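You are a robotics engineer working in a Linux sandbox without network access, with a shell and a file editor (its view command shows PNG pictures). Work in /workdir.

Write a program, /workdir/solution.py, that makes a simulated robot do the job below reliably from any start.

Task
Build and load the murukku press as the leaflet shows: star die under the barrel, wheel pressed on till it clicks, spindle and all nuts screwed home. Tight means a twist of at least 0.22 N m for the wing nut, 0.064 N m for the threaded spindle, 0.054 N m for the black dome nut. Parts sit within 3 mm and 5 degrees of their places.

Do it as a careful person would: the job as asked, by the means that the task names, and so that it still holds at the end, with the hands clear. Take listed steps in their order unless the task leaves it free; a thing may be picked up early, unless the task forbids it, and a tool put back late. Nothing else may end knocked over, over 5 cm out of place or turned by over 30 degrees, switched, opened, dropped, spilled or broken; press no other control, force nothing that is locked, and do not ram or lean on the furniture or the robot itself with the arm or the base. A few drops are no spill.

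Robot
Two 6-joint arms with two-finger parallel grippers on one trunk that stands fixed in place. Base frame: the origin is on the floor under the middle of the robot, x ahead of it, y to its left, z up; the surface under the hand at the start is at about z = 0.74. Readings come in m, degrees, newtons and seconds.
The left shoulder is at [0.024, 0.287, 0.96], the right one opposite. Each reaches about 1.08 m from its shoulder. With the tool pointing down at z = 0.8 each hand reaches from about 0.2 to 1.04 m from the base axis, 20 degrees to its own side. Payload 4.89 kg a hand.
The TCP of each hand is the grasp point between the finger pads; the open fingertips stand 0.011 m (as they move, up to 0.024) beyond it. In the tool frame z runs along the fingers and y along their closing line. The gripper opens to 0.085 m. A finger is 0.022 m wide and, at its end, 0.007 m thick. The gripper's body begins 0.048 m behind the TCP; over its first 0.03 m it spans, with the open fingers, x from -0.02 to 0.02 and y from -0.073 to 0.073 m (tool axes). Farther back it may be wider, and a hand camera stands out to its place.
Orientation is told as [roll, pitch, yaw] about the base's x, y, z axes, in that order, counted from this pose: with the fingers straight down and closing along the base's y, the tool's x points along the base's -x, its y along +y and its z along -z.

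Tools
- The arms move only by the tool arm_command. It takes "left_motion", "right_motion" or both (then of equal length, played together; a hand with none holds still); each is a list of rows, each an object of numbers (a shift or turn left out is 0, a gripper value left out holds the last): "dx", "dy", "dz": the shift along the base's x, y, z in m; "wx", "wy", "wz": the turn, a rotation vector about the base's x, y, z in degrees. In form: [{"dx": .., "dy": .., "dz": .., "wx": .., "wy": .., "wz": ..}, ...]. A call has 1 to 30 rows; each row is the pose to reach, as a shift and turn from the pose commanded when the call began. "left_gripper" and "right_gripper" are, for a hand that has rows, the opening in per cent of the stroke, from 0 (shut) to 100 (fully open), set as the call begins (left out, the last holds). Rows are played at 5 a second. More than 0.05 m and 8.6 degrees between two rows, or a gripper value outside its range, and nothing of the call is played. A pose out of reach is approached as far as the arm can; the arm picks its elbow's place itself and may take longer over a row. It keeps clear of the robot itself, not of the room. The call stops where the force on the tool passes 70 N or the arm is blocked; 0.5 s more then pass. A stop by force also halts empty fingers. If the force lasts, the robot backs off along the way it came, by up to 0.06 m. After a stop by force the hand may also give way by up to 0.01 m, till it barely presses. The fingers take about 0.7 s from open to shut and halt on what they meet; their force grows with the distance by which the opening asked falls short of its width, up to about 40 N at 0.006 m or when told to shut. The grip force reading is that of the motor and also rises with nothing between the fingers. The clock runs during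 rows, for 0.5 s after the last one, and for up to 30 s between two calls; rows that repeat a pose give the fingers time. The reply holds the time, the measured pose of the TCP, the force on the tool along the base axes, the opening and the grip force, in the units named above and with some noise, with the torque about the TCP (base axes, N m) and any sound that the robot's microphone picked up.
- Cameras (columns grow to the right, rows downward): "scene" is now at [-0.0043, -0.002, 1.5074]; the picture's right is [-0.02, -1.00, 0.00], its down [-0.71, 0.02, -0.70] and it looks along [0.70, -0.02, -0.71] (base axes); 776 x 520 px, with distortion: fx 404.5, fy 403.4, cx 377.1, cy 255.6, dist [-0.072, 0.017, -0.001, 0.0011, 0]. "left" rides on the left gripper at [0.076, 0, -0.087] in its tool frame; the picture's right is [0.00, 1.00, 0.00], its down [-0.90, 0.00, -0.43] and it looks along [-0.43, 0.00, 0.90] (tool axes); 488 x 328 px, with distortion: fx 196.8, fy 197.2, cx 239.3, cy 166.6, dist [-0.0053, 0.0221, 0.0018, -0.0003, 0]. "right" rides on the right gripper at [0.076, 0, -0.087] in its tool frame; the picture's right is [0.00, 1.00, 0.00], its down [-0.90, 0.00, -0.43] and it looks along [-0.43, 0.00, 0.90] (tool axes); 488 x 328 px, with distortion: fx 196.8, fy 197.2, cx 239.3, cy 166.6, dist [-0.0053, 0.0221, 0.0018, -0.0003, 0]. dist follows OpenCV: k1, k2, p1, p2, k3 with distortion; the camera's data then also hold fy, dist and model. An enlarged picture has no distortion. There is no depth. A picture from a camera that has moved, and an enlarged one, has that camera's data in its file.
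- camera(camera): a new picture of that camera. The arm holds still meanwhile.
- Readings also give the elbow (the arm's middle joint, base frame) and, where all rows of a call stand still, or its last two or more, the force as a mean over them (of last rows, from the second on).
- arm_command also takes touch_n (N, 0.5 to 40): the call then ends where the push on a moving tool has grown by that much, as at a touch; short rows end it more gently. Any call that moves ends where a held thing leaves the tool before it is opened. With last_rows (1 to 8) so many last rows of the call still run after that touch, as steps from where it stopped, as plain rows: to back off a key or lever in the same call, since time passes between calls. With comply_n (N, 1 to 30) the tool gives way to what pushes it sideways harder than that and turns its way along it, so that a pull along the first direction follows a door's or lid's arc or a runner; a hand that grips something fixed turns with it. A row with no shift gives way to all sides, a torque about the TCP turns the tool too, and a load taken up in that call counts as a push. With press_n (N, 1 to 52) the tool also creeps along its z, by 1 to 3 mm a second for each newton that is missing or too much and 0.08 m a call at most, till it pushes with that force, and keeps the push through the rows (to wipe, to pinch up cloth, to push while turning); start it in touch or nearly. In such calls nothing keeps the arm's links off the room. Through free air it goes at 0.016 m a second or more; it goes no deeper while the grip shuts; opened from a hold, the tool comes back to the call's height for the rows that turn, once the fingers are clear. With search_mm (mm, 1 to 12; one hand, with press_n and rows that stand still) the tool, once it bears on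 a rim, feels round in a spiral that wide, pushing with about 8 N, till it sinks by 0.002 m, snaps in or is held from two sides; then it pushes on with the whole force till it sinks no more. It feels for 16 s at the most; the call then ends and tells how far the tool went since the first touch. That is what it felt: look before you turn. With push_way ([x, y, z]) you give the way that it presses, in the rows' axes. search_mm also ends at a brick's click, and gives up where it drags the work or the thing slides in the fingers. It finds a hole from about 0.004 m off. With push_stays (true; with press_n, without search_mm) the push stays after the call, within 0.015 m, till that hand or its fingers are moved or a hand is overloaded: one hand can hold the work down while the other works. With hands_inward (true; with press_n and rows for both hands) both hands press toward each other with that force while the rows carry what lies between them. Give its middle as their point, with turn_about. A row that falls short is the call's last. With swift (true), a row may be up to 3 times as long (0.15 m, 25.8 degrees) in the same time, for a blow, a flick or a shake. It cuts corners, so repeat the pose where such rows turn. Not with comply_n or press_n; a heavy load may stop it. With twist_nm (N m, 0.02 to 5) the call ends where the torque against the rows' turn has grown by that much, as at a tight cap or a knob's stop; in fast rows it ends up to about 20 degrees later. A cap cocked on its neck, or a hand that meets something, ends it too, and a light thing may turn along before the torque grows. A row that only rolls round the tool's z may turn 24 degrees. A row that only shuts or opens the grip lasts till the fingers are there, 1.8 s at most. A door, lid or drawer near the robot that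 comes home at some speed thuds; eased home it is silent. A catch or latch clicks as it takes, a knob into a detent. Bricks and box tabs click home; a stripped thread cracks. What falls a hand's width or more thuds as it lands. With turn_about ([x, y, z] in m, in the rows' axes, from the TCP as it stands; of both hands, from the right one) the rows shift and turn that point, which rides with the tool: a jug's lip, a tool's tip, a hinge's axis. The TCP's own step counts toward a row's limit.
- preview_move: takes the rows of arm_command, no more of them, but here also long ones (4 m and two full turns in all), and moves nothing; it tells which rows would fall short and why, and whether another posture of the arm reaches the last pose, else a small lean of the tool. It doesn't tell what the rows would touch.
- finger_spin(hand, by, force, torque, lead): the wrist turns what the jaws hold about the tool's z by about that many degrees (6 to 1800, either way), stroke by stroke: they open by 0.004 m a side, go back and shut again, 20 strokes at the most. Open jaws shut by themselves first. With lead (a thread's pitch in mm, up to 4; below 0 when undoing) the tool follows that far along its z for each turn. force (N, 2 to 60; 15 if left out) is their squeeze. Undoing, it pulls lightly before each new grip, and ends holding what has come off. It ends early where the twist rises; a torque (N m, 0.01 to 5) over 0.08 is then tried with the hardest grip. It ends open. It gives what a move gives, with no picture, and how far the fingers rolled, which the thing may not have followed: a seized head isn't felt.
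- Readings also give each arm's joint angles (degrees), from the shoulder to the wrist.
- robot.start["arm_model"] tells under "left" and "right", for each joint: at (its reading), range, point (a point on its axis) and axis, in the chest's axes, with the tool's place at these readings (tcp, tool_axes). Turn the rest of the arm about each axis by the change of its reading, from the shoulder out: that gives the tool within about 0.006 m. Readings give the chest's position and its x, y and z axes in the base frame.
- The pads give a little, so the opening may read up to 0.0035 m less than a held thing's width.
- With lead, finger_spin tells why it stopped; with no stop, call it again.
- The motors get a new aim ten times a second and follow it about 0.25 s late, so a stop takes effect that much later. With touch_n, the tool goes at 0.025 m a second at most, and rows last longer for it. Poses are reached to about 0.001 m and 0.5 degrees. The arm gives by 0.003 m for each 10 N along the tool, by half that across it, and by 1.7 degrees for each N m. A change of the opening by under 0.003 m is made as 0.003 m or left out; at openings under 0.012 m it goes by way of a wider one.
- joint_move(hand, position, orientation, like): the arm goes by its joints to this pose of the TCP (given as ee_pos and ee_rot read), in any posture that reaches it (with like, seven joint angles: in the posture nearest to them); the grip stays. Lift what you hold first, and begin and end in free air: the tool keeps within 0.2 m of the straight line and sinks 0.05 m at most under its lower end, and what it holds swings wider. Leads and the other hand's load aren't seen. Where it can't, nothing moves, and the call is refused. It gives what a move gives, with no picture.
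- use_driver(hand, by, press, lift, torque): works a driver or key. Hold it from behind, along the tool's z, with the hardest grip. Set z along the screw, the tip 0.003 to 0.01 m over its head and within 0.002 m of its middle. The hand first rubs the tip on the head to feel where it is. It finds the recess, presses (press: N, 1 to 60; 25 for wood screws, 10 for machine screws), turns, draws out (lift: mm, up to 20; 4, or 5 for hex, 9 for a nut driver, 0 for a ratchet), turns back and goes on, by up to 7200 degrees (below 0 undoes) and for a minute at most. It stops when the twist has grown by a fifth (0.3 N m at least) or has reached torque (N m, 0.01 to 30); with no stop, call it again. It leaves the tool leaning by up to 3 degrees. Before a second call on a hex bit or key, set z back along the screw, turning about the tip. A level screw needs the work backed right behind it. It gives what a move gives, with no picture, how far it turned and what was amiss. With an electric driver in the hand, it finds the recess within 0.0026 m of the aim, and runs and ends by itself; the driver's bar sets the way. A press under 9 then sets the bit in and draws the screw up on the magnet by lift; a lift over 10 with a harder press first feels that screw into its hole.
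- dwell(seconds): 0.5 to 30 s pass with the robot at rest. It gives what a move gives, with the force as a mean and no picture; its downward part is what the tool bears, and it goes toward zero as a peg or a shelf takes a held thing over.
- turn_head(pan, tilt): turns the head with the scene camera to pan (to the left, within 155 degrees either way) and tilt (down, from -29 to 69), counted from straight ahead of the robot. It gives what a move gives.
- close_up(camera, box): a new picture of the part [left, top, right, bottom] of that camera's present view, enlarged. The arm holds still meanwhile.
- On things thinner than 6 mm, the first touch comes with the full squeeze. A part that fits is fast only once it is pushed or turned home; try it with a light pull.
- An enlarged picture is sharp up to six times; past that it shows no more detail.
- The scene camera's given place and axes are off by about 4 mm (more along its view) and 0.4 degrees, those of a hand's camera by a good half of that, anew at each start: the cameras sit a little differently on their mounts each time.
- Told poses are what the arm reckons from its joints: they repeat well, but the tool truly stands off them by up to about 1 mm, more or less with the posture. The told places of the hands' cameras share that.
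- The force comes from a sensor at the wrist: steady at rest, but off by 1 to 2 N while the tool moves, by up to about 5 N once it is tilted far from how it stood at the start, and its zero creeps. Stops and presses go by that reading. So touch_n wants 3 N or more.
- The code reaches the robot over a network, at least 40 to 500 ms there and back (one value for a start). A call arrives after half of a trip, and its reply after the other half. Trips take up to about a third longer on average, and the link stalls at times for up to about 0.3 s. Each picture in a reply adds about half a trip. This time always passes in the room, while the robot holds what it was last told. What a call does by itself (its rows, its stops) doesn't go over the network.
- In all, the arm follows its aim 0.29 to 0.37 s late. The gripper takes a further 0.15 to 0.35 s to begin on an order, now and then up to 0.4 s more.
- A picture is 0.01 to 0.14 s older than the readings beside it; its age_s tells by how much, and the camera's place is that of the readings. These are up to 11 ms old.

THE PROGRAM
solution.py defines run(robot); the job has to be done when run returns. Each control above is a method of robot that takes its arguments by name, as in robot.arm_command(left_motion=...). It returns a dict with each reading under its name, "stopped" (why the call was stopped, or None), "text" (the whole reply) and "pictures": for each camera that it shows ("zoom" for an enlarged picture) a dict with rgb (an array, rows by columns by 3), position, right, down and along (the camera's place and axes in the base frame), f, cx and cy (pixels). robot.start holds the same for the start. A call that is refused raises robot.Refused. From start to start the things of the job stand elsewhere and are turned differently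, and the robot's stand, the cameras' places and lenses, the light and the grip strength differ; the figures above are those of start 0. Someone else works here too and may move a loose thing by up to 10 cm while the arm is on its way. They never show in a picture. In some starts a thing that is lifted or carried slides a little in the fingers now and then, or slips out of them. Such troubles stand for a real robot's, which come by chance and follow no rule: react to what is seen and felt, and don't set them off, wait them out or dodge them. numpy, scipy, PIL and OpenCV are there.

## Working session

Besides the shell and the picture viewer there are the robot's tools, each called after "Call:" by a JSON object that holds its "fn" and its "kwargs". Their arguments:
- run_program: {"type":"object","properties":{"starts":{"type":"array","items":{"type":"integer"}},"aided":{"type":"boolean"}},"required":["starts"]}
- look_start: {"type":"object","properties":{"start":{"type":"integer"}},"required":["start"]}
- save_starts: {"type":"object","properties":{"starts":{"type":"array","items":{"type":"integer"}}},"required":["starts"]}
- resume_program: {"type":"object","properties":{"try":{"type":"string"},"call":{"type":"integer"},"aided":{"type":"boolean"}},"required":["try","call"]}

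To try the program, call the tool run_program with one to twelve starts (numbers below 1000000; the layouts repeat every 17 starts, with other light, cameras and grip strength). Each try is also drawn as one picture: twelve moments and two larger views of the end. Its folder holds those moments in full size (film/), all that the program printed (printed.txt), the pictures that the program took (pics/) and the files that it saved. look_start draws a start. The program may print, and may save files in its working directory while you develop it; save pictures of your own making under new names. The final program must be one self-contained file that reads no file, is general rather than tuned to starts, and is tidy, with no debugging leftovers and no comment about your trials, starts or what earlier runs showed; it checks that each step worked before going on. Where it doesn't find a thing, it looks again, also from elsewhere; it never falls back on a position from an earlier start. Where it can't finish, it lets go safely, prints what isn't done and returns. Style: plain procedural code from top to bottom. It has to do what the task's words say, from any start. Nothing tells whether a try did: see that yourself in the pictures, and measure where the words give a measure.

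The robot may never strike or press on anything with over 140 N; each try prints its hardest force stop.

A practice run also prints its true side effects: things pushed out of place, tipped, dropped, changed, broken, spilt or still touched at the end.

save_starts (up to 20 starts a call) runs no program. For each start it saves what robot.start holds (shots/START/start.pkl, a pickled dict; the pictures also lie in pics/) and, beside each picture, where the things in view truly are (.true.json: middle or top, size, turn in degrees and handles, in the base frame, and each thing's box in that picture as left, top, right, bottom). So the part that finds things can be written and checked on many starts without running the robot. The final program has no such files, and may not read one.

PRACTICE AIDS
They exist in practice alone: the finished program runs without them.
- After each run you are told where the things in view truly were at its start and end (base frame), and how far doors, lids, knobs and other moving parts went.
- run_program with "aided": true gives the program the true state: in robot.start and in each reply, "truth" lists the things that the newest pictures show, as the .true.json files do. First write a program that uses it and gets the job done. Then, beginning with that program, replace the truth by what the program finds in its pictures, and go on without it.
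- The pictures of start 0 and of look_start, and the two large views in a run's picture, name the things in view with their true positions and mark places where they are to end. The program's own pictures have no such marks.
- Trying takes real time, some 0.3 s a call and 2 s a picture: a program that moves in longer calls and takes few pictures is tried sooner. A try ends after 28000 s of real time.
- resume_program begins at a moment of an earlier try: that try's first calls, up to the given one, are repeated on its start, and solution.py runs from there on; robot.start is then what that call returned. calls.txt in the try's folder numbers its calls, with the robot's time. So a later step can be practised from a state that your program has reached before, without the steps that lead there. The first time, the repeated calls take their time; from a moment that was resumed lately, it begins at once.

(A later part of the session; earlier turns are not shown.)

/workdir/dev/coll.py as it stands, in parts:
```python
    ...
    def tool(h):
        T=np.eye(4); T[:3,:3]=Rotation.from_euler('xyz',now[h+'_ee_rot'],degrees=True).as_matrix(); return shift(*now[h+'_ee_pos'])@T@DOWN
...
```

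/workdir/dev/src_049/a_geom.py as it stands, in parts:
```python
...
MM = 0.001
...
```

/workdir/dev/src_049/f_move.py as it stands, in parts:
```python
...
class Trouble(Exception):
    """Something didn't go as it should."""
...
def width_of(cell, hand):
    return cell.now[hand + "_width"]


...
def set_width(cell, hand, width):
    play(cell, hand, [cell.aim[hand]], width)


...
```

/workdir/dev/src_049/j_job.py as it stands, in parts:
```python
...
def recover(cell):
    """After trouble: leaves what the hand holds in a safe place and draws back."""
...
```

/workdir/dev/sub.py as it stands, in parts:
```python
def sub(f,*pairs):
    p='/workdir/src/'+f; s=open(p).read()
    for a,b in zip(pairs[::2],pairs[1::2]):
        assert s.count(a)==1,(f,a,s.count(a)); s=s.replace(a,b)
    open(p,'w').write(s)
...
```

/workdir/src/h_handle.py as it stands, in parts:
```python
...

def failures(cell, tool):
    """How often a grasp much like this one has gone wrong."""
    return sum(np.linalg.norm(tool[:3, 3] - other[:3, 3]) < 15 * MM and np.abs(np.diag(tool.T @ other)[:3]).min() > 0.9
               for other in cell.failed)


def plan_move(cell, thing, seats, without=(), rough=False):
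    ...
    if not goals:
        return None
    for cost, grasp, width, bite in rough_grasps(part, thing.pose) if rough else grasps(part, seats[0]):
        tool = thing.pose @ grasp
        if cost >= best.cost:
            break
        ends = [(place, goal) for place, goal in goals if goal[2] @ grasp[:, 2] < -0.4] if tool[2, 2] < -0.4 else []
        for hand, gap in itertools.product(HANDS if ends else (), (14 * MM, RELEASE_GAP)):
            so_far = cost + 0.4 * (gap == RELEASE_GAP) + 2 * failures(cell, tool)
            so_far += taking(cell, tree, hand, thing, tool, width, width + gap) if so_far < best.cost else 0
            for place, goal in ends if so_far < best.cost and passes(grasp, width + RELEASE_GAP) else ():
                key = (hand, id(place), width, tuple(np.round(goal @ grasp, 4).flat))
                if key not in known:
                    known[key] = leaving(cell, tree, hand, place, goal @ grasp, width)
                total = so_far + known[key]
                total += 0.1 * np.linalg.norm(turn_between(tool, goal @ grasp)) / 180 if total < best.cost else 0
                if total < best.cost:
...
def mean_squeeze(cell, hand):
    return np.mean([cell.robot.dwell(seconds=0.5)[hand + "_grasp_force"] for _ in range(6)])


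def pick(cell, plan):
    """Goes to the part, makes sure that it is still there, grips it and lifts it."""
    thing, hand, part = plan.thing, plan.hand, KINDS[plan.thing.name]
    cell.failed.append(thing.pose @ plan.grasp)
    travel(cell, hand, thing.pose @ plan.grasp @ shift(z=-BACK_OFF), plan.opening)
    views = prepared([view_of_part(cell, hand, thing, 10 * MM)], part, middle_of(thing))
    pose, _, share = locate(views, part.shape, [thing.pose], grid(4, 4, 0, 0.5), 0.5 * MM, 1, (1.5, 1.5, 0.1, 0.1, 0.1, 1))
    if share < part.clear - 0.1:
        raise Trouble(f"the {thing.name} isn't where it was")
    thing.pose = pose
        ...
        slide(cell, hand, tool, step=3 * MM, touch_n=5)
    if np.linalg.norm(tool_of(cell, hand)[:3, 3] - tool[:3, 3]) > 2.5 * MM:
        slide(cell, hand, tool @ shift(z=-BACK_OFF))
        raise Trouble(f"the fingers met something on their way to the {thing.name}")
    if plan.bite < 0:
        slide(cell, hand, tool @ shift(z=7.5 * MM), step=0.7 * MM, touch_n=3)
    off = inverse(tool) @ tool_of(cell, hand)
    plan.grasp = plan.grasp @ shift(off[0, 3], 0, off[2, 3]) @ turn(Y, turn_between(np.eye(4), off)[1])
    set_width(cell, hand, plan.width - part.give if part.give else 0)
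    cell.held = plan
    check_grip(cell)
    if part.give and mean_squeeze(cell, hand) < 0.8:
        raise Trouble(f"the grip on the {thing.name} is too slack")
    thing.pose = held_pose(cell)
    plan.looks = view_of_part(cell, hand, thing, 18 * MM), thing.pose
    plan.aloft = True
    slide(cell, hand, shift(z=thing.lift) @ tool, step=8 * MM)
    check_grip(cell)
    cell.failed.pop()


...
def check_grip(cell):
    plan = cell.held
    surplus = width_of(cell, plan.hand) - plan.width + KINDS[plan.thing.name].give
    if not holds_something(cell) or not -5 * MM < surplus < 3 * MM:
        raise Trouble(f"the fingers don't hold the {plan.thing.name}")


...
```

```bash
cd /workdir && cat src/j_job.py src/i_screw.py; cat dev/hooks.py
```

```text
# ---------------------------------------------------------------- the job

STEPS = ("catch pan", "steel die", "steel die", "star die", "barrel", "dough", "piston", "sleeve", "sleeve", "bridge",
         "washer", "washer", "wing nut", "wing nut", "spindle", "wheel", "dome nut")


def new_cell(robot):
    cell = SimpleNamespace(robot=robot, now=robot.start, lens={hand: np.eye(4) for hand in HANDS}, base=None,
                           things=[], mistaken=[], failed=[], held=None, heard="")
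    cell.aim = {hand: tool_of(cell, hand) for hand in HANDS}
    return cell


def on_base(cell, x, y, z):
    return cell.base @ shift(x * MM, y * MM, z * MM)


def over(cell, name, z):
    """The place at height z over the middle of a part that is fitted."""
    host = [thing for thing in cell.things if thing.name == name and thing.fitted][-1]
    return moved_to(cell.base, (*middle_of(host)[:2], cell.base[2, 3] + z * MM))


def within_reach(pose, height):
    """The pose, leaned toward the robot by no more than a hand needs to reach this height (mm) on its axis."""
    leaned = (pose @ turn(Y, -lean) for lean in np.arange(0, 2.6, 0.5))
    return next((pose for pose in leaned if any(
        joints_for(hand, pose @ shift(z=height * MM) @ DOWN) is not None for hand in HANDS)), pose)


def place_for(cell, thing):
    """The part's seat in the press."""
    side = SIDES[sum(other.fitted and other.name == thing.name for other in cell.things) % 2]
    low = [(-25, 0, 12), (0, 0, 9)]
    if thing.name == "catch pan":
        return seat(on_base(cell, -8, 0, PLATE_TOP), [0], slack=3, way_in=[(-90, 0, 17), (0, 0, 16), (0, 0, 6)])
    if thing.name == "steel die":
        return seat(on_base(cell, 0, SIDE_RING_Y if thing.slotted else -SIDE_RING_Y, PLATE_TOP),
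                    (0, 180) if thing.slotted else ALL_ROUND, entry=3, drop=1, grips=1)
    if thing.name == "star die":
        return seat(on_base(cell, 0, 0, DECK_TOP), entry=4, drop=1, grips=1)
    if thing.name == "barrel":
        return seat(over(cell, "star die", 55), entry=9, slack=2.5)
    if thing.name == "dough":
        return seat(over(cell, "barrel", 55), entry=62, drop=46)
    if thing.name == "piston":
        return seat(over(cell, "barrel", 91), entry=26, drop=3)
    if thing.name == "sleeve":
        return seat(on_base(cell, 0, side * STUD_Y, DECK_TOP), entry=108, drop=2, slack=2.5)
    if thing.name == "bridge":
        return seat(on_base(cell, 0, 0, 136), (0, 180), entry=24, slack=2.5)
    if thing.name == "washer":
        return seat(on_base(cell, 0, side * STUD_Y, 148), entry=12, drop=6)
    if thing.name == "wing nut":
        return seat(within_reach(on_base(cell, 0, side * STUD_Y, 157.5), 44), entry=3, slack=2, tilts=[0], grips=1, way_in=low,
                    back_off=SHORT_BACK_OFF, thread=thread(1.25, 0.33, 48, winged=True))
    if thing.name == "spindle":
        return seat(on_base(cell, 0, 0, 139), entry=19, slack=3.5, way_in=[(-25, 0, 31), (0, 0, 26)],
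                    back_off=SHORT_BACK_OFF, thread=thread(2, 0.085, 36))
    if thing.name == "wheel":
        return seat(on_base(cell, 0, 0, 200.3), entry=24, slack=2.5, grips=1, way_in=[(-25, 0, 34), (0, 0, 30)],
                    back_off=SHORT_BACK_OFF)
    return seat(on_base(cell, 0, 0, 224), slack=2.5, grips=1, way_in=low, back_off=SHORT_BACK_OFF, thread=thread(1, 0.08, 32))


def free_spots(cell, thing):
    """A few clear places on the front of the board, away from the pan's way in."""
    radius, tree = KINDS[thing.name].radius, obstacles(cell, [thing])
    spots = MM * np.array([(x, y, 0) for x in range(-200, -90, 15) for y in range(-390, 391, 15)])
    if not any(other.fitted for other in cell.things):
        spots = spots[np.abs(spots[:, 1]) > radius + 80 * MM]
    spots = apply(cell.base, spots)
    spots = spots[on_board(cell, spots, radius + 10 * MM)]
    room = tree.query(spots + 10 * MM * Z)[0] - radius
    merit = np.minimum(room, 60 * MM) - 0.05 * np.linalg.norm(spots - thing.pose[:3, 3], axis=1)
    chosen = []
    for i in np.argsort(-merit):
        if room[i] > 15 * MM and all(np.linalg.norm(spots[i] - other) > 0.1 for other in chosen):
            chosen.append(spots[i])
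    return chosen[:4]


def upright_seats(cell, thing):
    if thing.name == "spindle":
        return []
    return [seat(moved_to(cell.base, spot), range(0, 360, 30), slack=3, tilts=ANY_TILT) for spot in free_spots(cell, thing)]


def tilted_seats(cell, thing, tilt, headings, roll=0):
    """Places at which the part touches the ground at this tilt, with its top toward one of the headings."""
    part = KINDS[thing.name]
    return [seat(resting(cell, part, spot, turn(Z, way + 90) @ turn(X, tilt) @ turn(Z, roll)),
                 (0, 180) if part.spin == 180 else ALL_ROUND, slack=3, tilts=ANY_TILT)
            for spot in free_spots(cell, thing) for way in headings]


def lying_seats(cell, thing):
    lying = KINDS[thing.name].lying
    return tilted_seats(cell, thing, lying, (180, 140, 220)) if lying else []


def plan_tipping(cell, thing):
    """A move that turns a capsized part so far over that it tips the right way when it is let go;
    if there's no room for that, one that takes it to a clear place as it lies."""
    tilt = angle(thing.pose[:3, 2], Z)
    for goal, rough in itertools.product((30, 50, 70, tilt), (False, True)):
        if tilt - goal > 45 or goal == tilt and not thing.placed:
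            places = [place for roll in (0, 90)[:1 + (KINDS[thing.name].spin == 180)]
                      for place in tilted_seats(cell, thing, goal, (0, 60, -60, 120, -120), roll)]
            if plan := plan_move(cell, thing, places, rough=rough):
                return plan
    return None


def leads_on(cell, thing, place, seats):
    """Whether the part, set down at this place, could be taken on to one of the seats."""
    twin = SimpleNamespace(**vars(thing) | {"pose": place.pose, "lift": LIFT})
    return plan_move(cell, twin, seats, [thing]) is not None


def plan_set_down(cell, thing, seats):
    """A move to a place from which the part can be taken to the seats, at once or after standing it up there."""
    upright = [place for place in upright_seats(cell, thing) if leads_on(cell, thing, place, seats)]
    for rough, places in itertools.product((False, True), (upright, lying_seats(cell, thing))):
        for _ in range(4):
            plan = plan_move(cell, thing, places, rough=rough)
            if plan and (places is upright or any(leads_on(cell, thing, plan.place, goals) for goals in (seats, upright))):
                return plan
            places = [place for place in places if place is not plan.place] if plan else []
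    return None


def plan_away(cell, thing, without=()):
    """Any move to a clear place."""
    plans = (plan_move(cell, thing, places, without, rough) for rough, places in itertools.product(
        (False, True), (upright_seats(cell, thing), lying_seats(cell, thing))))
    return next((plan for plan in plans if plan), None)


def plan_clearing(cell, thing, seats):
    """A move that takes a loose part out of this one's way."""
    ends = np.array([middle_of(thing), seats[0].pose[:3, 3] + seats[0].way_in[0]])
    near = sorted((other for other in cell.things if not other.fitted and other is not thing),
                  key=lambda other: np.linalg.norm((ends - middle_of(other))[:, :2], axis=1).min())[:3]
    for count, other in enumerate(near, 1):
        if plan_move(cell, thing, seats, near[:count]) or thing.pose[2, 2] < 0.9 and plan_away(cell, thing, near[:count]):
            if not inspect(cell, other):
                forget(cell, other)
                raise Trouble(f"the {other.name} isn't where it was")
            return plan_away(cell, other)
    return None


def known_well(thing):
    """The barrel's ends can be told apart only when it stands, and the spindle's tip is sure only when it lies level."""
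    if thing.name == "barrel":
        return thing.pose[2, 2] > 0.8
    return thing.name != "spindle" or thing.level or thing.placed


def take_up(cell, name):
    """Takes up a part in a grasp that suits its seat. If need be it is first stood up or brought nearer,
    or another is moved out of its way."""
    for _ in range(6):
        thing = find(cell, name)
        seats = [place_for(cell, thing)]
        plan = plan_move(cell, thing, seats) if known_well(thing) else None
        if plan:
            L('plan',plan.hand,f'{plan.cost:.2f}',rel(thing.pose@plan.grasp),'->',rel(plan.goal@plan.grasp))
            pick(cell, plan)
            return plan
        plan = plan_set_down(cell, thing, seats) or plan_clearing(cell, thing, seats) or plan_tipping(cell, thing)
        if not plan:
            forget(cell, thing)
            break
        L('setdown plan',plan.thing.name,plan.hand,f'{plan.cost:.2f}',rel(plan.thing.pose@plan.grasp),'->',rel(plan.goal@plan.grasp),'part',rel(plan.goal))
        pick(cell, plan)
        set_down(cell)
    raise Trouble(f"there is no way to take the {name}")


def push_pan_home(cell, hand, pan):
    """The shut fingers push the pan by its tab till it meets the back stop."""
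    before, behind = (moved_to(tool_of(cell, hand), on_base(cell, x, 0, 50)[:3, 3]) for x in (-87, -64))
    slide(cell, hand, shift(z=25 * MM) @ before, width=0)
    slide(cell, hand, before)
    for _ in range(2):
        if np.linalg.norm(tool_of(cell, hand)[:3, 3] - behind[:3, 3]) > 6 * MM:
            slide(cell, hand, behind, step=3 * MM, touch_n=4)
    slide(cell, hand, before, shift(z=40 * MM) @ before)
    pan.pose = on_base(cell, 0, 0, PLATE_TOP)


def slipped_out(cell):
    return cell.held and cell.held.aloft and not holds_something(cell)


def fit(cell, name):
    """One step of the leaflet. A part that slips out over its seat may well have dropped into it."""
    plan = take_up(cell, name)
    try:
        screw_in(cell) if plan.place.thread else put(cell)
    except Trouble:
        if not slipped_out(cell) or np.linalg.norm((held_pose(cell) - plan.goal)[:2, 3]) > 30 * MM:
            raise
        note_place(plan)
        let_go(cell)
        if plan.place.thread or name in ("catch pan", "wheel"):
            raise
    if name == "catch pan":
        push_pan_home(cell, plan.hand, plan.thing)
    if name == "wheel":
        press_on(cell, plan)
    elif not plan.place.thread and not seated(cell, plan.thing):
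        raise Trouble(f"the {name} isn't seen to sit right")
    plan.thing.fitted = True


def put_aside(cell):
    """Takes the held part out of the press and sets it down on a clear place, or else where it came from."""
    plan, thing = cell.held, cell.held.thing
    if plan.way_out:
        tool = tool_of(cell, plan.hand)
        slide(cell, plan.hand, moved_to(tool, (*tool[:2, 3], plan.way_out[0][2, 3])), step=6 * MM)
        slide(cell, plan.hand, *[moved_to(tool, pose[:3, 3]) for pose in plan.way_out])
    tree, origin = obstacles(cell, [thing]), seat(plan.looks[1], entry=(thing.lift - LIFT) / MM)
    choices = [(leaving(cell, tree, plan.hand, place, shift(z=2 * MM) @ goal @ plan.grasp, plan.width) + 10 * rank, place, goal)
               for rank, places in enumerate((upright_seats(cell, thing), lying_seats(cell, thing)))
               for place, goal in open_goals(cell, thing, places)]
    _, plan.place, plan.goal = min(choices + [(100, origin, origin.pose)], key=lambda choice: choice[0])
    plan.way_out = []
    if holds_something(cell):
        set_down(cell)


def ease_down(cell):
    """Lowers the held part straight down till it touches something."""
    tool = tool_of(cell, cell.held.hand)
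    slide(cell, cell.held.hand, moved_to(tool, (*tool[:2, 3], TABLE_HEIGHT)), step=4 * MM, touch_n=5)


def recover(cell):
    """After trouble: leaves what the hand holds in a safe place and draws back."""
    for way in (put_aside, put_aside, ease_down):
        if cell.held and cell.held.aloft and holds_something(cell):
            with suppress(Trouble):
                way(cell)
    if slipped_out(cell):
        forget(cell, cell.held.thing)
    if cell.held:
        let_go(cell)


def persist(cell, step, *details, tries=7):
    """Does a step, and again after trouble."""
    for tries_left in reversed(range(tries)):
        try:
            return step(cell, *details)
        except Exception as trouble:
            L('TROUBLE', trouble, '' if isinstance(trouble, Trouble) else 'CRASH ' + traceback.format_exc())
            recover(cell)
            if not tries_left or isinstance(trouble, DeadEnd):
                raise


def park(cell):
    for hand in HANDS:
        travel(cell, hand, PARKED[hand])


def run(robot):
    cell, done = new_cell(robot), 0
    try:
        persist(cell, get_ready, tries=2)
        for name in STEPS:
            persist(cell, fit, name)
            done += 1
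        print("The press is built and loaded.")
    except Exception as trouble:
        print(f"Stopped because {trouble}. Not fitted: {', '.join(STEPS[done:])}.")
    try:
        if cell.base is not None:
            park(cell)
    except Trouble as trouble:
        print(f"The hands aren't parked, because {trouble}.")
# ---------------------------------------------------------------- screwing and pressing

def thread(pitch, torque, opening, winged=False, turns=6):
    """A thread of this pitch (mm), to be done up till the twist has grown by torque;
    between strokes the fingers open to opening (mm)."""
    return SimpleNamespace(pitch=pitch * MM, length=turns * pitch * MM, degrees=360 * turns, torque=torque,
                           opening=opening * MM, winged=winged)


def free_turn(plan, way):
    """How far the arm can turn the part from its goal, anticlockwise for way 1 and clockwise for -1."""
    goal = shift(*plan.place.way_in[-1]) @ plan.goal
    blocked = (a for a in range(5, 360, 5) if joints_for(plan.hand, goal @ turn(Z, way * a) @ plan.grasp) is None)
    return max(next(blocked, 360) - 10, 0)


def stroke(cell, screw, end, width=None, step=22, pause=0, **options):
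    """Turns the hand about the screw's axis till it stands at end (degrees clockwise). With the fingers
    shut it follows the thread down, and the turn is counted. Gives the reason for a stop."""
    plan, idle = cell.held, bool(width)
    step = step if angle(plan.grasp[:3, 2], -Z) < 1 else min(step, 8)

    def tool_at(degrees):
        turned = screw.turned + (0 if idle else degrees - screw.at)
        return screw.axis @ turn(Z, -degrees) @ shift(z=-min(screw.pitch * turned / 360, screw.length)) @ plan.grasp

    poses = [tool_at(degrees) for degrees in np.linspace(screw.at, end, int(abs(end - screw.at) / step) + 2)]
    stop = follow(cell, plan.hand, [cell.aim[plan.hand]] * (width is not None) + poses + poses[-1:] * pause, width, **options)
    tool = tool_of(cell, plan.hand)
    reached = wrap(heading(tool_at(0)[:3, 1]) - heading(tool[:3, 1]) - 170) + 170
    if idle and stop:
        raise Trouble(f"the hand was stopped while turning back ({stop})")
    if not idle:
        if not holds_something(cell):
            raise Trouble(f"the fingers don't hold the {plan.thing.name}")
        screw.axis = shift(*0.5 * (tool - tool_at(reached))[:2, 3]) @ screw.axis
        screw.turned += reached - screw.at
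        L('stroke', f'{reached:.0f} {screw.turned:.0f}', rel(tool @ inverse(plan.grasp)), stop and stop[:20], cell.now[plan.hand+'_torque'])
    screw.at = reached
    return stop


def has_taken(cell):
    """A light pull tells whether the thread holds the part."""
    hand = cell.held.hand
    slack, pulls = tool_of(cell, hand), []
    for rise in (0.8, 3.3):
        play(cell, hand, [shift(z=rise * MM) @ slack] * 4)
        pulls.append(-cell.now[hand + "_force"][2])
    L('pull', pulls)
    play(cell, hand, [slack] * 2)
    return pulls[1] - pulls[0] > 2.5


def start_thread(cell):
    """Sets the held part on its thread and turns it under a light push till the thread takes it."""
    plan = cell.held
    plan.goal = plan.goal @ turn(Z, free_turn(plan, 1))
    for _ in range(3):
        goal = bring(cell)
        lower(cell, goal)
        axis = moved_to(goal, (*held_pose(cell)[:2, 3], goal[2, 3]))
        screw = SimpleNamespace(**vars(plan.place.thread), axis=axis, at=0, turned=0)
        stroke(cell, screw, min(free_turn(plan, -1), 180), step=8, twist_nm=0.25, press_n=5, push_way=[0, 0, -1])
        if has_taken(cell):
            return screw
        stroke(cell, screw, 0)
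        slide(cell, plan.hand, shift(*plan.place.way_in[-1]) @ goal @ plan.grasp, step=5 * MM)
    raise Trouble(f"the thread doesn't take the {plan.thing.name}")


def take_anew(cell, screw):
    """Lets go of a part that stands in its thread and takes it again, if the arm can do so more upright."""
    thing = cell.held.thing
    plan = plan_move(cell, thing, [seat(screw.axis, [0], way_in=[(0, 0, 0)], thread=screw, back_off=SHORT_BACK_OFF)])
    if plan and angle(plan.grasp[:3, 2], -Z) < angle(cell.held.grasp[:3, 2], -Z) - 4:
        let_go(cell)
        plan.goal = screw.axis = screw.axis @ turn(Z, free_turn(plan, 1))
        tool = screw.axis @ shift(z=-screw.pitch * screw.turned / 360) @ plan.grasp
        travel(cell, plan.hand, tool @ shift(z=-SHORT_BACK_OFF), screw.opening)
        slide(cell, plan.hand, tool, step=5 * MM)
        cell.held, screw.at = plan, 0


def twist_at(cell, screw, end, width=None):
    """Turns the hand to end and reads the twist there."""
    stroke(cell, screw, end, width, step=22 if width else 10, pause=3)
    return cell.now[cell.held.hand + "_torque"] @ screw.axis[:3, 2]


def turn_home(cell, screw):
    """Turns the part in quick strokes till it is nearly home, then step by step till the twist is well over the one
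    that is wanted. On a round part the pads slide before the twist gets too great."""
    span, near = free_turn(cell.held, -1), screw.degrees - 30
    lap, guard = (180, {"twist_nm": 0.2}) if screw.winged else (span, {})
    while screw.turned < near - 5:
        if screw.at > lap - 2:
            stroke(cell, screw, screw.at - lap, screw.opening)
        if stroke(cell, screw, min(lap, screw.at + near - screw.turned), 0, **guard):
            break
    while screw.turned < screw.degrees + 720:
        zero, twists = twist_at(cell, screw, screw.at % 180 if screw.winged else 0, screw.opening), [0, 0]
        set_width(cell, cell.held.hand, 0)
        while screw.at < span - 20:
            step = 20 if not screw.winged else 10 if twists[-1] < 0.07 else 4
            twists.append(twist_at(cell, screw, screw.at + step) - zero)
            L('twist', f'{screw.turned:.0f} {twists[-1]:.2f}')
            if (twists[-1] if screw.winged else np.median(twists[-3:])) > screw.torque:
                if screw.turned < screw.degrees - 270:
                    raise Trouble(f"the {cell.held.thing.name} has stuck before it is home")
                return
    raise Trouble(f"the {cell.held.thing.name} doesn't get tight")


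def screw_in(cell):
    thing, screw = cell.held.thing, start_thread(cell)
    thing.pose, thing.lift, cell.held.aloft = screw.axis, 0, False
    try:
        if not screw.winged:
            take_anew(cell, screw)
        turn_home(cell, screw)
    except Trouble as trouble:
        raise DeadEnd(trouble)
    thing.pose = screw.axis @ turn(Z, -screw.at) @ shift(z=-screw.length)
    let_go(cell)


def clicked(cell):
    return "snap" in cell.heard or "click" in cell.heard


def press_on(cell, plan):
    """The fingertips press on the wheel's hub, astride the spindle's end, till it clicks."""
    hand, gap, tool = plan.hand, 13 * MM, moved_to(plan.goal @ plan.grasp, (0, 0, 0))
    tips = apply(tool, np.concatenate([apply(frame, FINGER_POINTS) for frame in finger_frames(gap)]))
    lowest = tips[tips[:, 2] < tips[:, 2].min() + 0.5 * MM].mean(0)
    tool = moved_to(tool, apply(plan.thing.pose, (0, 0, 18 * MM)) - lowest)
    slide(cell, hand, shift(z=15 * MM) @ tool, width=gap)
    cell.heard = ""
    slide(cell, hand, shift(z=-3 * MM) @ tool, step=3 * MM, touch_n=4)
    for force in (22, 30, 38):
        if not clicked(cell):
            play(cell, hand, [cell.aim[hand]] * 8, press_n=force, push_way=[0, 0, -1])
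    slide(cell, hand, shift(z=20 * MM) @ tool)
    if not clicked(cell):
        raise Trouble("the wheel doesn't click")

# ======== DEV HOOKS
import pickle,time,base64,os,zlib,json
np.set_printoptions(precision=2,suppress=True,linewidth=170)
_D=SimpleNamespace(cell=None,n=0,log=open('log.txt','w'),rec=[],k=0,truth={},moves=open('moves.txt','w'))
def L(*a):
    print(f"[{_D.n}|{_D.cell.now['time']:.0f}s]" if _D.cell else '',*a,file=_D.log,flush=True)
def rel(T):
    R=inverse(_D.cell.base)@T if getattr(_D.cell,'base',None) is not None else T
    return f"{(R[:3,3]*1000).round(1)} tilt {angle(R[:3,2],Z):.1f} dir {heading(R[:3,2]):.0f} yaw {heading(R[:3,0]):.0f}"
class _Robot:
    def __init__(s,r): s.r=r; s.start=r.start; s.Refused=r.Refused
    def __getattr__(s,k):
        def f(**a):
            r=getattr(s.r,k)(**a); _D.n+=1
            if r.get('truth'): _D.truth[_D.n]=r['truth']
            if k=='arm_command': print(_D.n,json.dumps([a,{x:r[x] for x in r if x.endswith(('ee_pos','ee_rot','stopped','text'))}]),file=_D.moves,flush=True)
            if k not in('close_up','camera','preview_move'):
                h='left' if 'left_motion' in a or a.get('hand')=='left' else 'right'
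                o={x:y for x,y in a.items() if 'motion' not in x}
                if r['stopped'] or set(o)-{h+'_gripper'} or len(a.get(h+'_motion',[]))==1 or 'sound' in r['text'].lower() or 'heard' in r['text'].lower():
                    b=_D.cell.base[:3,3] if getattr(_D.cell,'base',None) is not None else 0
                    extra=[l for l in r['text'].split('\n') if not l.startswith(('time','left','right','chest','head'))]
                    L('   >',k[:3],h[0],len(a.get(h+'_motion',[])),{x.replace(h+'_',''):np.round(y,3).tolist() for x,y in o.items()},((np.array(r[h+'_ee_pos'])-b)*1000).round(1),np.array(r[h+'_ee_rot']),'F',np.array(r[h+'_force']),'T',np.array(r[h+'_torque']),'w',round(r[h+'_width']*1000,1),r[h+'_grasp_force'],' '.join(extra).replace('the force on the tool changed by as much as was asked','TOUCH').split('; the commanded pose')[0][:400] if 'search_mm' not in a and 'press_n' not in a else ' '.join(extra)[:500])
            return r
        return f
_locate=locate
def locate(views,shape,guesses,offsets,*a,**k):
    t0=time.time(); res=_locate(views,shape,guesses,offsets,*a,**k)
    who=sys._getframe(1).f_code.co_name
    if who not in('candidates','spot_parts'):
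        name=([n for n,p in KINDS.items() if p.shape is shape]+['-'])[0].replace('steel ','')
        L(' locate',who,name,rel(res[0]),f'share {res[2]:.2f} moved {np.linalg.norm(res[0][:3,3]-guesses[0][:3,3])*1000:.1f}mm {angle(res[0][:3,2],guesses[0][:3,2]):.1f}deg {time.time()-t0:.1f}s')
        ims=[]
        for v in views[:3]:
            im=v['rgb'].copy(); _,px,_=outline_in(v,shape,res[0],6)
            for u,w in px: cv2.circle(im,(int(round(u*8)),int(round(w*8))),6,(0,255,0),-1,cv2.LINE_AA,3)
            ims.append(cv2.resize(im,(488,327)))
        _D.k+=1; cv2.imwrite(f'fit_{_D.n:04d}_{_D.k:03d}_{who}_{name.replace(" ","")}.jpg',np.hstack(ims)[:,:,::-1])
        if KEEP: _D.rec.append((who,name,[{x:v[x] for x in('rgb','eye','f','centre')}|{'blocks':v['blocks']} for v in views],guesses[0],res[0],res[2],_D.n))
    return res
import sys,traceback
def save(tag):
    c=_D.cell; pickle.dump({k:v for k,v in vars(c).items() if k not in('robot','now','fixed')},open(f'state_{_D.n:04d}_{tag}.pkl','wb'))
def dev_cell(robot):
    c=new_cell(_Robot(robot)); _D.cell=c
    if STATE:
        vars(c).update(pickle.loads(zlib.decompress(base64.b64decode(STATE)))); note_fixtures(c); _D.n=FIRST
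        for t in c.things: vars(t).update({'placed':False,'lift':LIFT}|vars(t))
        if c.held: vars(c.held).update({'aloft':True,'way_out':[],'bite':1}|vars(c.held))
    return c
def run(robot):
    c=dev_cell(robot)
    try: dev_main(c)
    except Exception: L(traceback.format_exc()); print(traceback.format_exc()[-150:])
    finally:
        if KEEP: pickle.dump(_D.rec,open('rec.pkl','wb'))
        if _D.truth: pickle.dump(_D.truth,open('truth.pkl','wb'))
```

```bash
cd /workdir && cat src/g_look.py && ls runs | tail -30 && cat dev/m5.py
```

```text
# ---------------------------------------------------------------- looking

HAND_PICTURE = {"f": 197.0, "centre": np.array([239.3, 166.6]), "rgb": np.zeros((328, 488, 0))}


def box_round(view, points):
    """The part of the view, in its proportions, that shows these points."""
    size = np.array(view["rgb"].shape[1::-1]) - 1
    pixels = np.clip(project(view, points), 0, size)
    half = size / 2 * np.clip(np.max(np.ptp(pixels, axis=0) / size), 1 / 6, 1)
    middle = np.clip((pixels.min(0) + pixels.max(0)) / 2, half, size - half)
    return [int(round(value)) for value in (*(middle - half), *(middle + half))]


def gripper_blocks(tool, width):
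    return [(FINGER, tool @ frame) for frame in finger_frames(width)]


def photo(cell, hand, points, without=None):
    """An enlarged picture of the points from the hand's camera."""
    tool = tool_of(cell, hand)
    frame = box_round(HAND_PICTURE | {"eye": tool @ CAMERA @ cell.lens[hand]}, points)
    picture = cell.robot.close_up(camera=hand, box=frame)["pictures"]["zoom"]
    return make_view(picture, cell.lens[hand], gripper_blocks(tool, width_of(cell, hand))) | {"hand": hand}


def around(point, size):
    return point + size * unit(grid(1, 1, 1, 1))


def calibrate(cell, hand):
    """Finds roughly how the camera sits on its mount, from where it sees the open finger pads."""
    if width_of(cell, hand) < STROKE - MM:
        set_width(cell, hand, STROKE)
    tool = tool_of(cell, hand)
    views = [photo(cell, hand, around(apply(tool, MM * np.array([5, side * 46, -8])), 27 * MM)) | {"blocks": []}
             for side in SIDES]
    guesses = [tool @ shift(z=z * MM) for z in range(-6, 7, 2)]
    seen, _, share = locate(views, PAD_EDGES, guesses, grid(7, 6, 1, 0.5), 0.4 * MM, 5, (2, 2, 3, 0.2, 0.2, 0.2),
                            CAMERA)
    if share < 0.6:
        raise Trouble(f"the {hand} camera doesn't show its fingers")
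    cell.lens[hand] = inverse(views[0]["eye"]) @ tool @ inverse(seen) @ views[0]["eye"]
    return [(view | {"eye": view["eye"] @ cell.lens[hand]}, PAD_EDGES, tool) for view in views]


def adjust(cell, pads, views):
    """Fits the base's pose and both cameras' mounts together to the pictures of the pads and of the base."""
    def corrected(view, x):
        return view | {"eye": view["eye"] @ nudge(x[6:12] if view["hand"] == "left" else x[12:])}

    def scenes(x):
        return [(corrected(view, x), *rest) for view, *rest in pads + [(view, BASE, cell.base @ nudge(x)) for view in views]]

    x, _ = refine(scenes, (4, 4, 4, 0.1, 0.1, 0.5) + (2, 2, 2, 0.4, 0.4, 0.4) * 2, (8, 6, 4, 3, 3, 2, 2, 2))
    cell.base = cell.base @ nudge(x)
    cell.lens = {"left": cell.lens["left"] @ nudge(x[6:12]), "right": cell.lens["right"] @ nudge(x[12:])}
    note_fixtures(cell)
    return [corrected(view, x) for view in views]


def scene_view(cell, points=None):
    picture = cell.robot.camera(camera="scene")["pictures"]["scene"]
    if points is not None:
        picture = cell.robot.close_up(camera="scene", box=box_round(make_view(picture), points))["pictures"]["zoom"]
    return make_view(picture)


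def find_base(cell, mat_height):
    """The green base and the leaflet's stand, as the head sees them."""
    view = scene_view(cell, [(x, y, mat_height) for x in (0.5, 1.1) for y in (-0.55, 0.55)])
    _, _, stats, middles = cv2.connectedComponentsWithStats(colour_mask(view, "green").astype(np.uint8))
    for patch in np.argsort(-stats[1:, 4])[:4] + 1:
        point = at_height(view, middles[patch], mat_height + 20 * MM) - 20 * MM * Z
        guesses = [shift(*point) @ turn(Z, yaw) for yaw in range(-45, 46, 5)]
        base, _, share = locate([view], BASE, guesses, grid(30, 30, 0, 2), 2 * MM, 3, (5, 5, 1, 0.1, 0.1, 4))
        if share > 0.45:
            cell.base = base
            view = scene_view(cell, apply(base, [(0.1, -0.5, 0), (0.1, 0.6, 0), (0.45, 0.6, 0.3)]))
            guesses = [base @ shift(0.2, y, -0.009) @ turn(Z, yaw) @ turn(Y, 32)
                       for y in (-0.25, 0, 0.25) for yaw in range(-30, 31, 5)]
            cell.leaflet = locate([view], LEAFLET, guesses, grid(100, 140, 0, 5), 5 * MM, 6, (10, 10, 0.1, 0.1, 3, 5))[0]
            return True
    return False


def note_fixtures(cell):
    cell.fixed = np.r_[apply(cell.base, surface(BASE + HOLDERS, 2 * MM)), apply(cell.leaflet, surface(LEAFLET_ROOM, 7 * MM))]


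def take_bearings(cell):
    for pan in (None, 0, 25, -25):
        if pan is not None:
            cell.now = cell.robot.turn_head(pan=pan, tilt=45)
        if find_base(cell, TABLE_HEIGHT + BOARD_THICKNESS):
            return note_fixtures(cell)
    raise Trouble("the base of the press isn't to be seen")


def survey(cell, back=0.135, height=0.33, stations=(0.42, 0.14)):
    """Both hands fly over the board; gives their pictures."""
    views = []
    for hand, side in zip(HANDS, SIDES):
        for y in side * np.array(stations):
            spot = apply(cell.base, (-back, y, height))
            poses = (moved_to(turn(Y, -lean) @ DOWN, spot) for lean in range(4, 50, 4))
            travel(cell, hand, next(pose for pose in poses if joints_for(hand, pose) is not None), STROKE)
            for ends in ((-0.28, -0.04), (-0.1, 0.2)):
                views.append(photo(cell, hand, apply(cell.base, [(x, y + dy, 0) for x in ends for dy in (-0.2, 0.2)])))
    return views


def viewpoints(cell, hand, points, without, yaw):
    """Two poses from which the hand's camera sees the points well, and from different sides; none if they are out of reach."""
    middle, tree, blocks = points.mean(0), obstacles(cell), scenery(cell, without)
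    choices = []
    for slant, side in [(8, 180)] + list(itertools.product((22, 38), (180, 140, 220, 100, 260, 50, 310))):
        way = (turn(Z, side) @ turn(Y, slant))[:3, 2]
        shown = np.mean(in_sight(blocks, points, middle + 0.3 * way))
        for distance, lean in itertools.product((0.23, 0.28, 0.34, 0.42), (-10, 0, 10, 20, 30)):
            tool = turn(Y, -lean) @ turn(Z, yaw) @ DOWN
            tool = moved_to(tool, middle + distance * way - (tool @ CAMERA)[:3, 3])
            u, v = project(HAND_PICTURE | {"eye": tool @ CAMERA}, middle)
            if (80 < u < 400 and 55 < v < 190 and joints_for(hand, tool) is not None
                    and clearance(cell, tree, hand, tool, STROKE) > 12 * MM):
                choices.append((shown - 1.5 * distance - 0.001 * abs(side - 180), way, tool))
                break
    pairs = [(a[0] + b[0] + 0.02 * min(angle(a[1], b[1]), 32), a[2], b[2]) for a, b in itertools.combinations(choices, 2)]
    best, here = max(pairs, key=lambda pair: pair[0], default=())[1:], tool_of(cell, hand)[:3, 3]
    return sorted(best, key=lambda tool: np.linalg.norm(tool[:3, 3] - here))


def nearer_hand(cell, point):
    """The hand on the point's side; near the middle, the one that is at work."""
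    busy = [hand for hand in HANDS if np.linalg.norm(tool_of(cell, hand)[:3, 3] - PARKED[hand][:3, 3]) > 0.02]
    return busy[0] if busy and abs(point[1]) < 0.08 else HANDS[int(point[1] < 0)]


def two_views(cell, points, size, without=None, hand=None, yaw=0):
    middle = points.mean(0)
    hand, views = hand or nearer_hand(cell, middle), []
    for tool in viewpoints(cell, hand, points, without, yaw):
        travel(cell, hand, tool, STROKE)
        view = photo(cell, hand, around(middle, size))
        views.append(view | {"blocks": view["blocks"] + scenery(cell, without)})
    return views


def views_of(cell, thing, margin=14 * MM):
    part = KINDS[thing.name]
    points = apply(thing.pose, part.sparse[::len(part.sparse) // 40])
    return prepared(two_views(cell, points, 1.15 * part.radius + margin, thing), part, middle_of(thing))


def read_slots(views, die):
    """Notes whether a steel die has slots rather than holes, and lays its y axis along them."""
    span = MM * np.arange(-16, 16.1, 0.25)
    floor = apply(die.pose, np.dstack([*np.meshgrid(span, span), np.full((len(span),) * 2, 3 * MM)]))
    view = max(views, key=lambda view: unit(view["eye"][:3, 3] - die.pose[:3, 3]) @ die.pose[:3, 2])
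    gy, gx = np.gradient(sample(view["tone"], project(view, floor)).mean(2))
    inside = np.hypot(*np.meshgrid(span, span)) < 16 * MM
    grain = np.sum((gx + 1j * gy)[inside] ** 2) / np.sum((gx ** 2 + gy ** 2)[inside])
    die.slotted = abs(grain) > 0.5
    die.pose = die.pose @ turn(Z, np.degrees(np.angle(grain)) / 2)


def read_tab(views, pan):
    """The pan is nearly square: its black tab tells which way round it lies."""
    shape = KINDS[pan.name].shape
    poses = [locate(views, shape, [pan.pose @ turn(Z, yaw)], grid(3, 3, 2, 1), MM, 1, (2, 2, 1, 1, 1, 2))[0]
             for yaw in (0, 90, 180, 270)]
    pan.pose = max(poses, key=lambda pose: agreement(views, shape[1:2], pose)[0])


def read_ends(views, thing, expected):
    """Tells which way up a die or the barrel is (the barrel's foot is chamfered outside and its mouth inside);
    the way that is expected counts for a little."""
    part = KINDS[thing.name]
    ways = [locate(views, part.shape, [pose], grid(3, 3, 3, 0.5), 0.5 * MM, 1, (2, 2, 2, 1, 1, 1))
            for pose in (thing.pose, flipped(part, thing.pose))]
    thing.pose = max(ways, key=lambda fit: fit[1] + 20 * fit[0][:3, 2] @ expected)[0]


def possible(cell, views, thing, pose):
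    """Whether the part could be at this pose: in no other's place, sunk in nothing, well in sight and of its colour."""
    part, points = KINDS[thing.name], apply(pose, KINDS[thing.name].sparse) + 4.5 * MM * Z
    twins = [middle_of(other) for other in cell.things if other.name == thing.name and other is not thing]
    free = in_sight(the_press(cell), points, points + 0.1 * MM) & (points[:, 2] > ground(cell, points))
    shown = max(np.mean(in_sight(view["blocks"], points, view["eye"][:3, 3]) & in_picture(view, points)) for view in views)
    return (all(np.linalg.norm(twin - apply(pose, part.middle)) > 5 * MM for twin in twins) and free.mean() > 0.83
            and shown > 0.45 and (pose[2, 2] > 0 or thing.name != "catch pan") and colour_share(views, part, pose) > 0.3 * part.fill)


def fit_tumbled(cell, views, thing):
    """The best fit of a part that may lie any way round and on anything: (pose, score, share), or None."""
    part, clean = KINDS[thing.name], [unexplained(view) for view in views]
    grain = max(part.radius / MM / 15, 1.5)
    rough = [pose for rise in (-14 * MM, 14 * MM) for pose in fits(
        clean, part.shape, tumbled_poses(cell, part, middle_of(thing) + rise * Z), grid(30, 30, 14, grain), grain * MM, 4)]
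    turns = np.array([turned_about(np.eye(4), part.middle, axis / MM) for axis in grid(14, 14, 7 * bool(part.spin), 7)])
    fine = [locate(clean, part.shape, pose @ turns, grain * grid(3, 3, 4, 0.5), grain * MM / 2.5, 2)
            for pose in rough + [flipped(part, pose) for pose in rough]]
    for pose, _, _ in sorted(fine, key=lambda fit: -fit[1]):
        if possible(cell, views, thing, pose):
            return locate(views, part.shape, pose @ turns, grid(2, 2, 2, 0.5), 0.6 * MM, 3)
    return None


def inspect(cell, thing, fallen=False):
    """Measures a loose part from close by; False if it isn't where it was thought to be."""
    part, views = KINDS[thing.name], views_of(cell, thing, (14 + 16 * fallen) * MM)
    if not views:
        return False
    guesses, expected = resting_poses(cell, part, middle_of(thing), 6) + [thing.pose], thing.pose[:3, 2] * thing.placed
    pose, _, share = locate(views, part.shape, guesses, grid(10, 10, 2, 1), MM, 8, (3, 3, 0.7, 2, 2, 5))
    share *= possible(cell, views, thing, pose)
    if fallen or share < part.clear + 0.1:
        other = fit_tumbled(cell, views, thing)
        pose, _, share = other if other and other[2] > max(share + 0.04, part.clear + 0.08) else (pose, None, share)
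    if share < part.clear:
        return False
    thing.pose = flipped(part, pose) if part.either_way and pose[:3, 2] @ (Z - 0.3 * X) < 0 else pose
    if thing.name == "catch pan":
        read_tab(views, thing)
    if thing.name == "barrel" or part.shape is DIE:
        read_ends(views, thing, expected)
    level = settled(cell, part, thing.pose)
    thing.level = level is not None
    if thing.level:
        pose = locate(views, part.shape, [level], grid(4, 4, 1, 0.5), 0.6 * MM, 1, (2, 2, 0.5, 0.01, 0.01, 2))[0]
        thing.pose = moved_to(pose, (*pose[:2, 3], (level[2, 3] + pose[2, 3]) / 2))
    if thing.name == "steel die":
        read_slots(views, thing)
    return True


def search_board(cell, name, **flight):
    spot_parts(cell, survey(cell, **flight))


def search_press(cell, name):
    """Looks for a part that has fallen on the press: it is where its colour shows from all sides."""
    part = KINDS[name]
    points, votes = apply(cell.base @ shift(z=0.09), grid(88, 176, 88, 4)), 0
    alike = [(KINDS[thing.name].shape, thing.pose) for thing in cell.things if KINDS[thing.name].colour == part.colour]
    alike += [({"steel": STUDS, "green": BASE}.get(part.colour, []), cell.base), (LEAFLET, cell.leaflet)]
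    for hand in HANDS:
        for view in two_views(cell, apply(cell.base, MM * circle(60, DECK_TOP + 5, 12)), 0.15, hand=hand):
            known = cv2.dilate(covered(view, alike + view["blocks"][:2]), disc(view, points.mean(0), 5 * MM))
            mask = cv2.GaussianBlur(np.float32(colour_mask(view, part.colour) > known), (0, 0),
                                    0.4 * part.radius / pixel_size(view, points.mean(0)))
            votes += np.sqrt(sample(np.pad(mask, 1), project(view, points.reshape(45, -1, 3)) + 1)).ravel()
    votes *= np.minimum(obstacles(cell).query(points)[0], points[:, 2] - cell.base[2, 3]) < part.radius + 4 * MM
    for _ in range(3):
        point = points[np.argmax(votes)]
        votes[np.linalg.norm(points - point, axis=1) < part.radius + 10 * MM] = 0
        thing = loose(name, shift(*point - part.middle))
        L('press', rel(shift(*point)))
        if inspect(cell, thing, fallen=True):
            return cell.things.insert(0, thing)


def find(cell, name):
    """A loose part of this kind, freshly measured. One that isn't in its place is searched for."""
    searches = [(search_board, {}), (search_press, {}),
                (search_board, {"back": 0.04, "height": 0.31, "stations": (0.5, 0.27, 0.04)}),
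                (search_board, {"back": 0.24, "height": 0.3, "stations": (0.33, 0.05)})]
    cell.mistaken = []
    for _ in range(25):
        while missing(cell, name) and searches:
            search, flight = searches.pop(0)
            search(cell, name, **flight)
        thing = next((thing for thing in cell.things if thing.name == name and not thing.fitted), None)
        if thing is None:
            break
        before = middle_of(thing)
        if not inspect(cell, thing):
            forget(cell, thing)
            cell.mistaken.append((name, before))
        elif np.linalg.norm(middle_of(thing) - before) < 14 * MM:
            return thing
    raise DeadEnd(f"the {name} isn't to be found")


def measure_base(cell, views, offsets, grain):
    """Corrects the base's pose; the leaflet's, which shares its error, goes with it."""
    base, _, share = locate(views, BASE, [cell.base], offsets, grain, 1, (4, 4, 4, 0.1, 0.1, 1))
    if share < 0.36:
        raise Trouble("the base of the press doesn't show clearly")
    cell.base, cell.leaflet = base, shift(*(base - cell.base)[:3, 3]) @ cell.leaflet
    note_fixtures(cell)


def get_ready(cell):
    """Measures the cameras, the base and all the parts that can be seen."""
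    pads = []
    for hand in HANDS:
        pads += calibrate(cell, hand)
        follow(cell, hand, rows_along(tool_of(cell, hand), [leg(hand, tool_of(cell, hand), PARKED[hand])]))
    take_bearings(cell)
    wide, close = survey(cell), []
    measure_base(cell, wide, grid(54, 42, 9, 1.5), 1.3 * MM)
    for hand, yaw in (("right", 0), ("right", -110), ("left", 0), ("left", 110)):
        views = two_views(cell, apply(cell.base, MM * circle(40, DECK_TOP + 5, 12)), 0.1, hand=hand, yaw=yaw)
        close += [view | {"blocks": view["blocks"][:2]} for view in views]
    measure_base(cell, close, grid(6, 6, 7, 1), MM)
    spot_parts(cell, adjust(cell, pads, wide + close)[:len(wide)])

043_start32
044_start25
044_start33
044_start38
044_start47
044_start48
044_start52
045_start48
046_start48
047_start48
048_start38
049_start53
049_start54
049_start55
049_start56
049_start57
049_start58
049_start60
049_start64
049_start65
049_start67
050_start48
050_start55
051_start48
051_start55
052_start55
053_start55
054_start48
054_start55
054_start64
PACE=[0.35]
_ra=rows_along
def rows_along(start,legs,pace=1.0): return _ra(start,legs,PACE[0] if pace<1 else pace)
def dev_main(cell):
    persist(cell, get_ready, tries=2); save('ready')
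    thing=find(cell,'dough'); spots=free_spots(cell,thing)[:2]
    for i in range(7):
        try:
            PACE[0]=(0.35,0.35,0.35,0.6,0.6,0.99,0.99)[i]
            place=seat(moved_to(cell.base,spots[i%2]),[50*i],slack=3,tilts=[(0,15,25,0,15,0,15)[i]],way_in=[(0,0,70),(0,0,7)])
            plan=plan_move(cell,thing,[place]) or plan_move(cell,thing,[seat(place.pose,slack=3)])
            pick(cell,plan)
            travel(cell, plan.hand, shift(*plan.place.way_in[0]) @ plan.goal @ plan.grasp)
            F=mean_squeeze(cell,plan.hand)
            v=view_of_part(cell,plan.hand,SimpleNamespace(name='dough',pose=held_pose(cell)),18*MM); s=has_slid(cell,v)
            print(i,f'w {width_of(cell,plan.hand)/MM:.1f} F {F:.2f} slid {s}',end='; ')
            set_down(cell)
        except Trouble as t:
            print(i,str(t)[:70],end='; '); recover(cell); thing=find(cell,'dough')
```

```bash
cd /workdir && python3 - <<'E'
exec(open('/workdir/dev/sub.py').read())
sub('h_handle.py',
'''def failures(cell, tool):
    """How often a grasp much like this one has gone wrong."""
    return sum(np.linalg.norm(tool[:3, 3] - other[:3, 3]) < 15 * MM and np.abs(np.diag(tool.T @ other)[:3]).min() > 0.9
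               for other in cell.failed)
''',
'''def failures(cell, part, tool):
    """How often a grasp much like this one has gone wrong. A soft part is best tried across the way it was pressed."""
    cosines = [np.abs(np.diag(tool.T @ other)[:3]) for other in cell.failed
               if np.linalg.norm(tool[:3, 3] - other[:3, 3]) < 15 * MM]
    return sum(alike[1] ** 2 if part.give else alike.min() > 0.9 for alike in cosines)
''',
'2 * failures(cell, tool)','2 * failures(cell, part, tool)',
'''def pick(cell, plan):
''',
'''def close_softly(cell, hand, width):
    """Closes the fingers to this width and lets them settle; a little further if that has often proved too slack."""
    width -= 1.2 * MM * min(max(cell.slack_grips - 1, 0), 2)
    for _ in range(3):
        set_width(cell, hand, width)
        cell.now = cell.robot.dwell(seconds=0.5)
        if abs(width_of(cell, hand) - width) < 2.5 * MM:
            break


def pick(cell, plan):
''',
'''    set_width(cell, hand, plan.width - part.give if part.give else 0)
    cell.held = plan
    check_grip(cell)
    if part.give and mean_squeeze(cell, hand) < 0.8:
        raise Trouble(f"the grip on the {thing.name} is too slack")
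''',
'''    close_softly(cell, hand, plan.width - part.give) if part.give else set_width(cell, hand, 0)
    cell.held = plan
    if part.give and mean_squeeze(cell, hand) < 0.8:
        cell.slack_grips += 1
        raise Trouble(f"the grip on the {thing.name} is too slack")
    check_grip(cell)
''')
sub('j_job.py','failed=[], held=None,','failed=[], slack_grips=0, held=None,',
'''            recover(cell)
            if not tries_left''','''            print(f"At {cell.now['time']:.0f} s {trouble}.")
            recover(cell)
            if not tries_left''')
E
grep -n "=====\|TROUBLE" runs/049_start55/log.txt | head -30; ls runs/049_start55/*.pkl; grep -n "give" src/*.py | grep -v '"""'
```

```text
25:[40|56s] ===== catch pan
43:[59|122s] TROUBLE the fingers don't hold the dough 
104:[117|253s] ===== steel die
120:[138|298s] ===== steel die
136:[159|345s] ===== star die
152:[179|382s] ===== barrel
161:[189|401s] TROUBLE the fingers don't hold the barrel 
177:[225|485s] ===== dough
195:[246|515s] TROUBLE the grip on the dough is too slack 
200:[254|546s] TROUBLE the dough isn't where it was 
212:[269|574s] TROUBLE the fingers don't hold the dough 
219:[281|616s] TROUBLE the fingers don't hold the dough 
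256:[306|677s] TROUBLE the fingers don't hold the dough 
330:[382|915s] TROUBLE the dough isn't to be found 
runs/049_start55/state_0040_ready.pkl
runs/049_start55/state_0117_catchpan.pkl
runs/049_start55/state_0138_steeldie.pkl
runs/049_start55/state_0159_steeldie.pkl
runs/049_start55/state_0179_stardie.pkl
runs/049_start55/state_0225_barrel.pkl
src/b_shapes.py:1:# ---------------------------------------------------------------- shapes (given in mm)
src/c_parts.py:28:def kind(shape, colour, grips, count=1, spin=0, rests=(0, 90, 180), homes=(), fill=0.9, ridged=False, give=0, clear=0.45,
src/c_parts.py:40:                           fill=fill, ridged=ridged, clear=clear, either_way=either_way, give=give * MM, cloud=cloud, faces=hull.equations,
src/c_parts.py:57:                  rests=(0, 90), fill=0.75, give=2.7, clear=0.35, either_way=True),
src/d_fit.py:111:    (given on the shape), else of the room. The shape may swell a little, so that its size in a
src/e_find.py:68:    if part.give:
src/e_find.py:126:    near = angle(down, -Z) < (12 if part.give else 5) and np.linalg.norm(apply(level, part.middle) - middle) < 3 * MM
src/f_move.py:168:    pace = 0.35 if held and KINDS[held.thing.name].give else 1
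src/h_handle.py:102:    return sum(alike[1] ** 2 if part.give else alike.min() > 0.9 for alike in cosines)
src/h_handle.py:180:    close_softly(cell, hand, plan.width - part.give) if part.give else set_width(cell, hand, 0)
src/h_handle.py:182:    if part.give and mean_squeeze(cell, hand) < 0.8:
src/h_handle.py:206:    surplus = width_of(cell, plan.hand) - plan.width + KINDS[plan.thing.name].give
```

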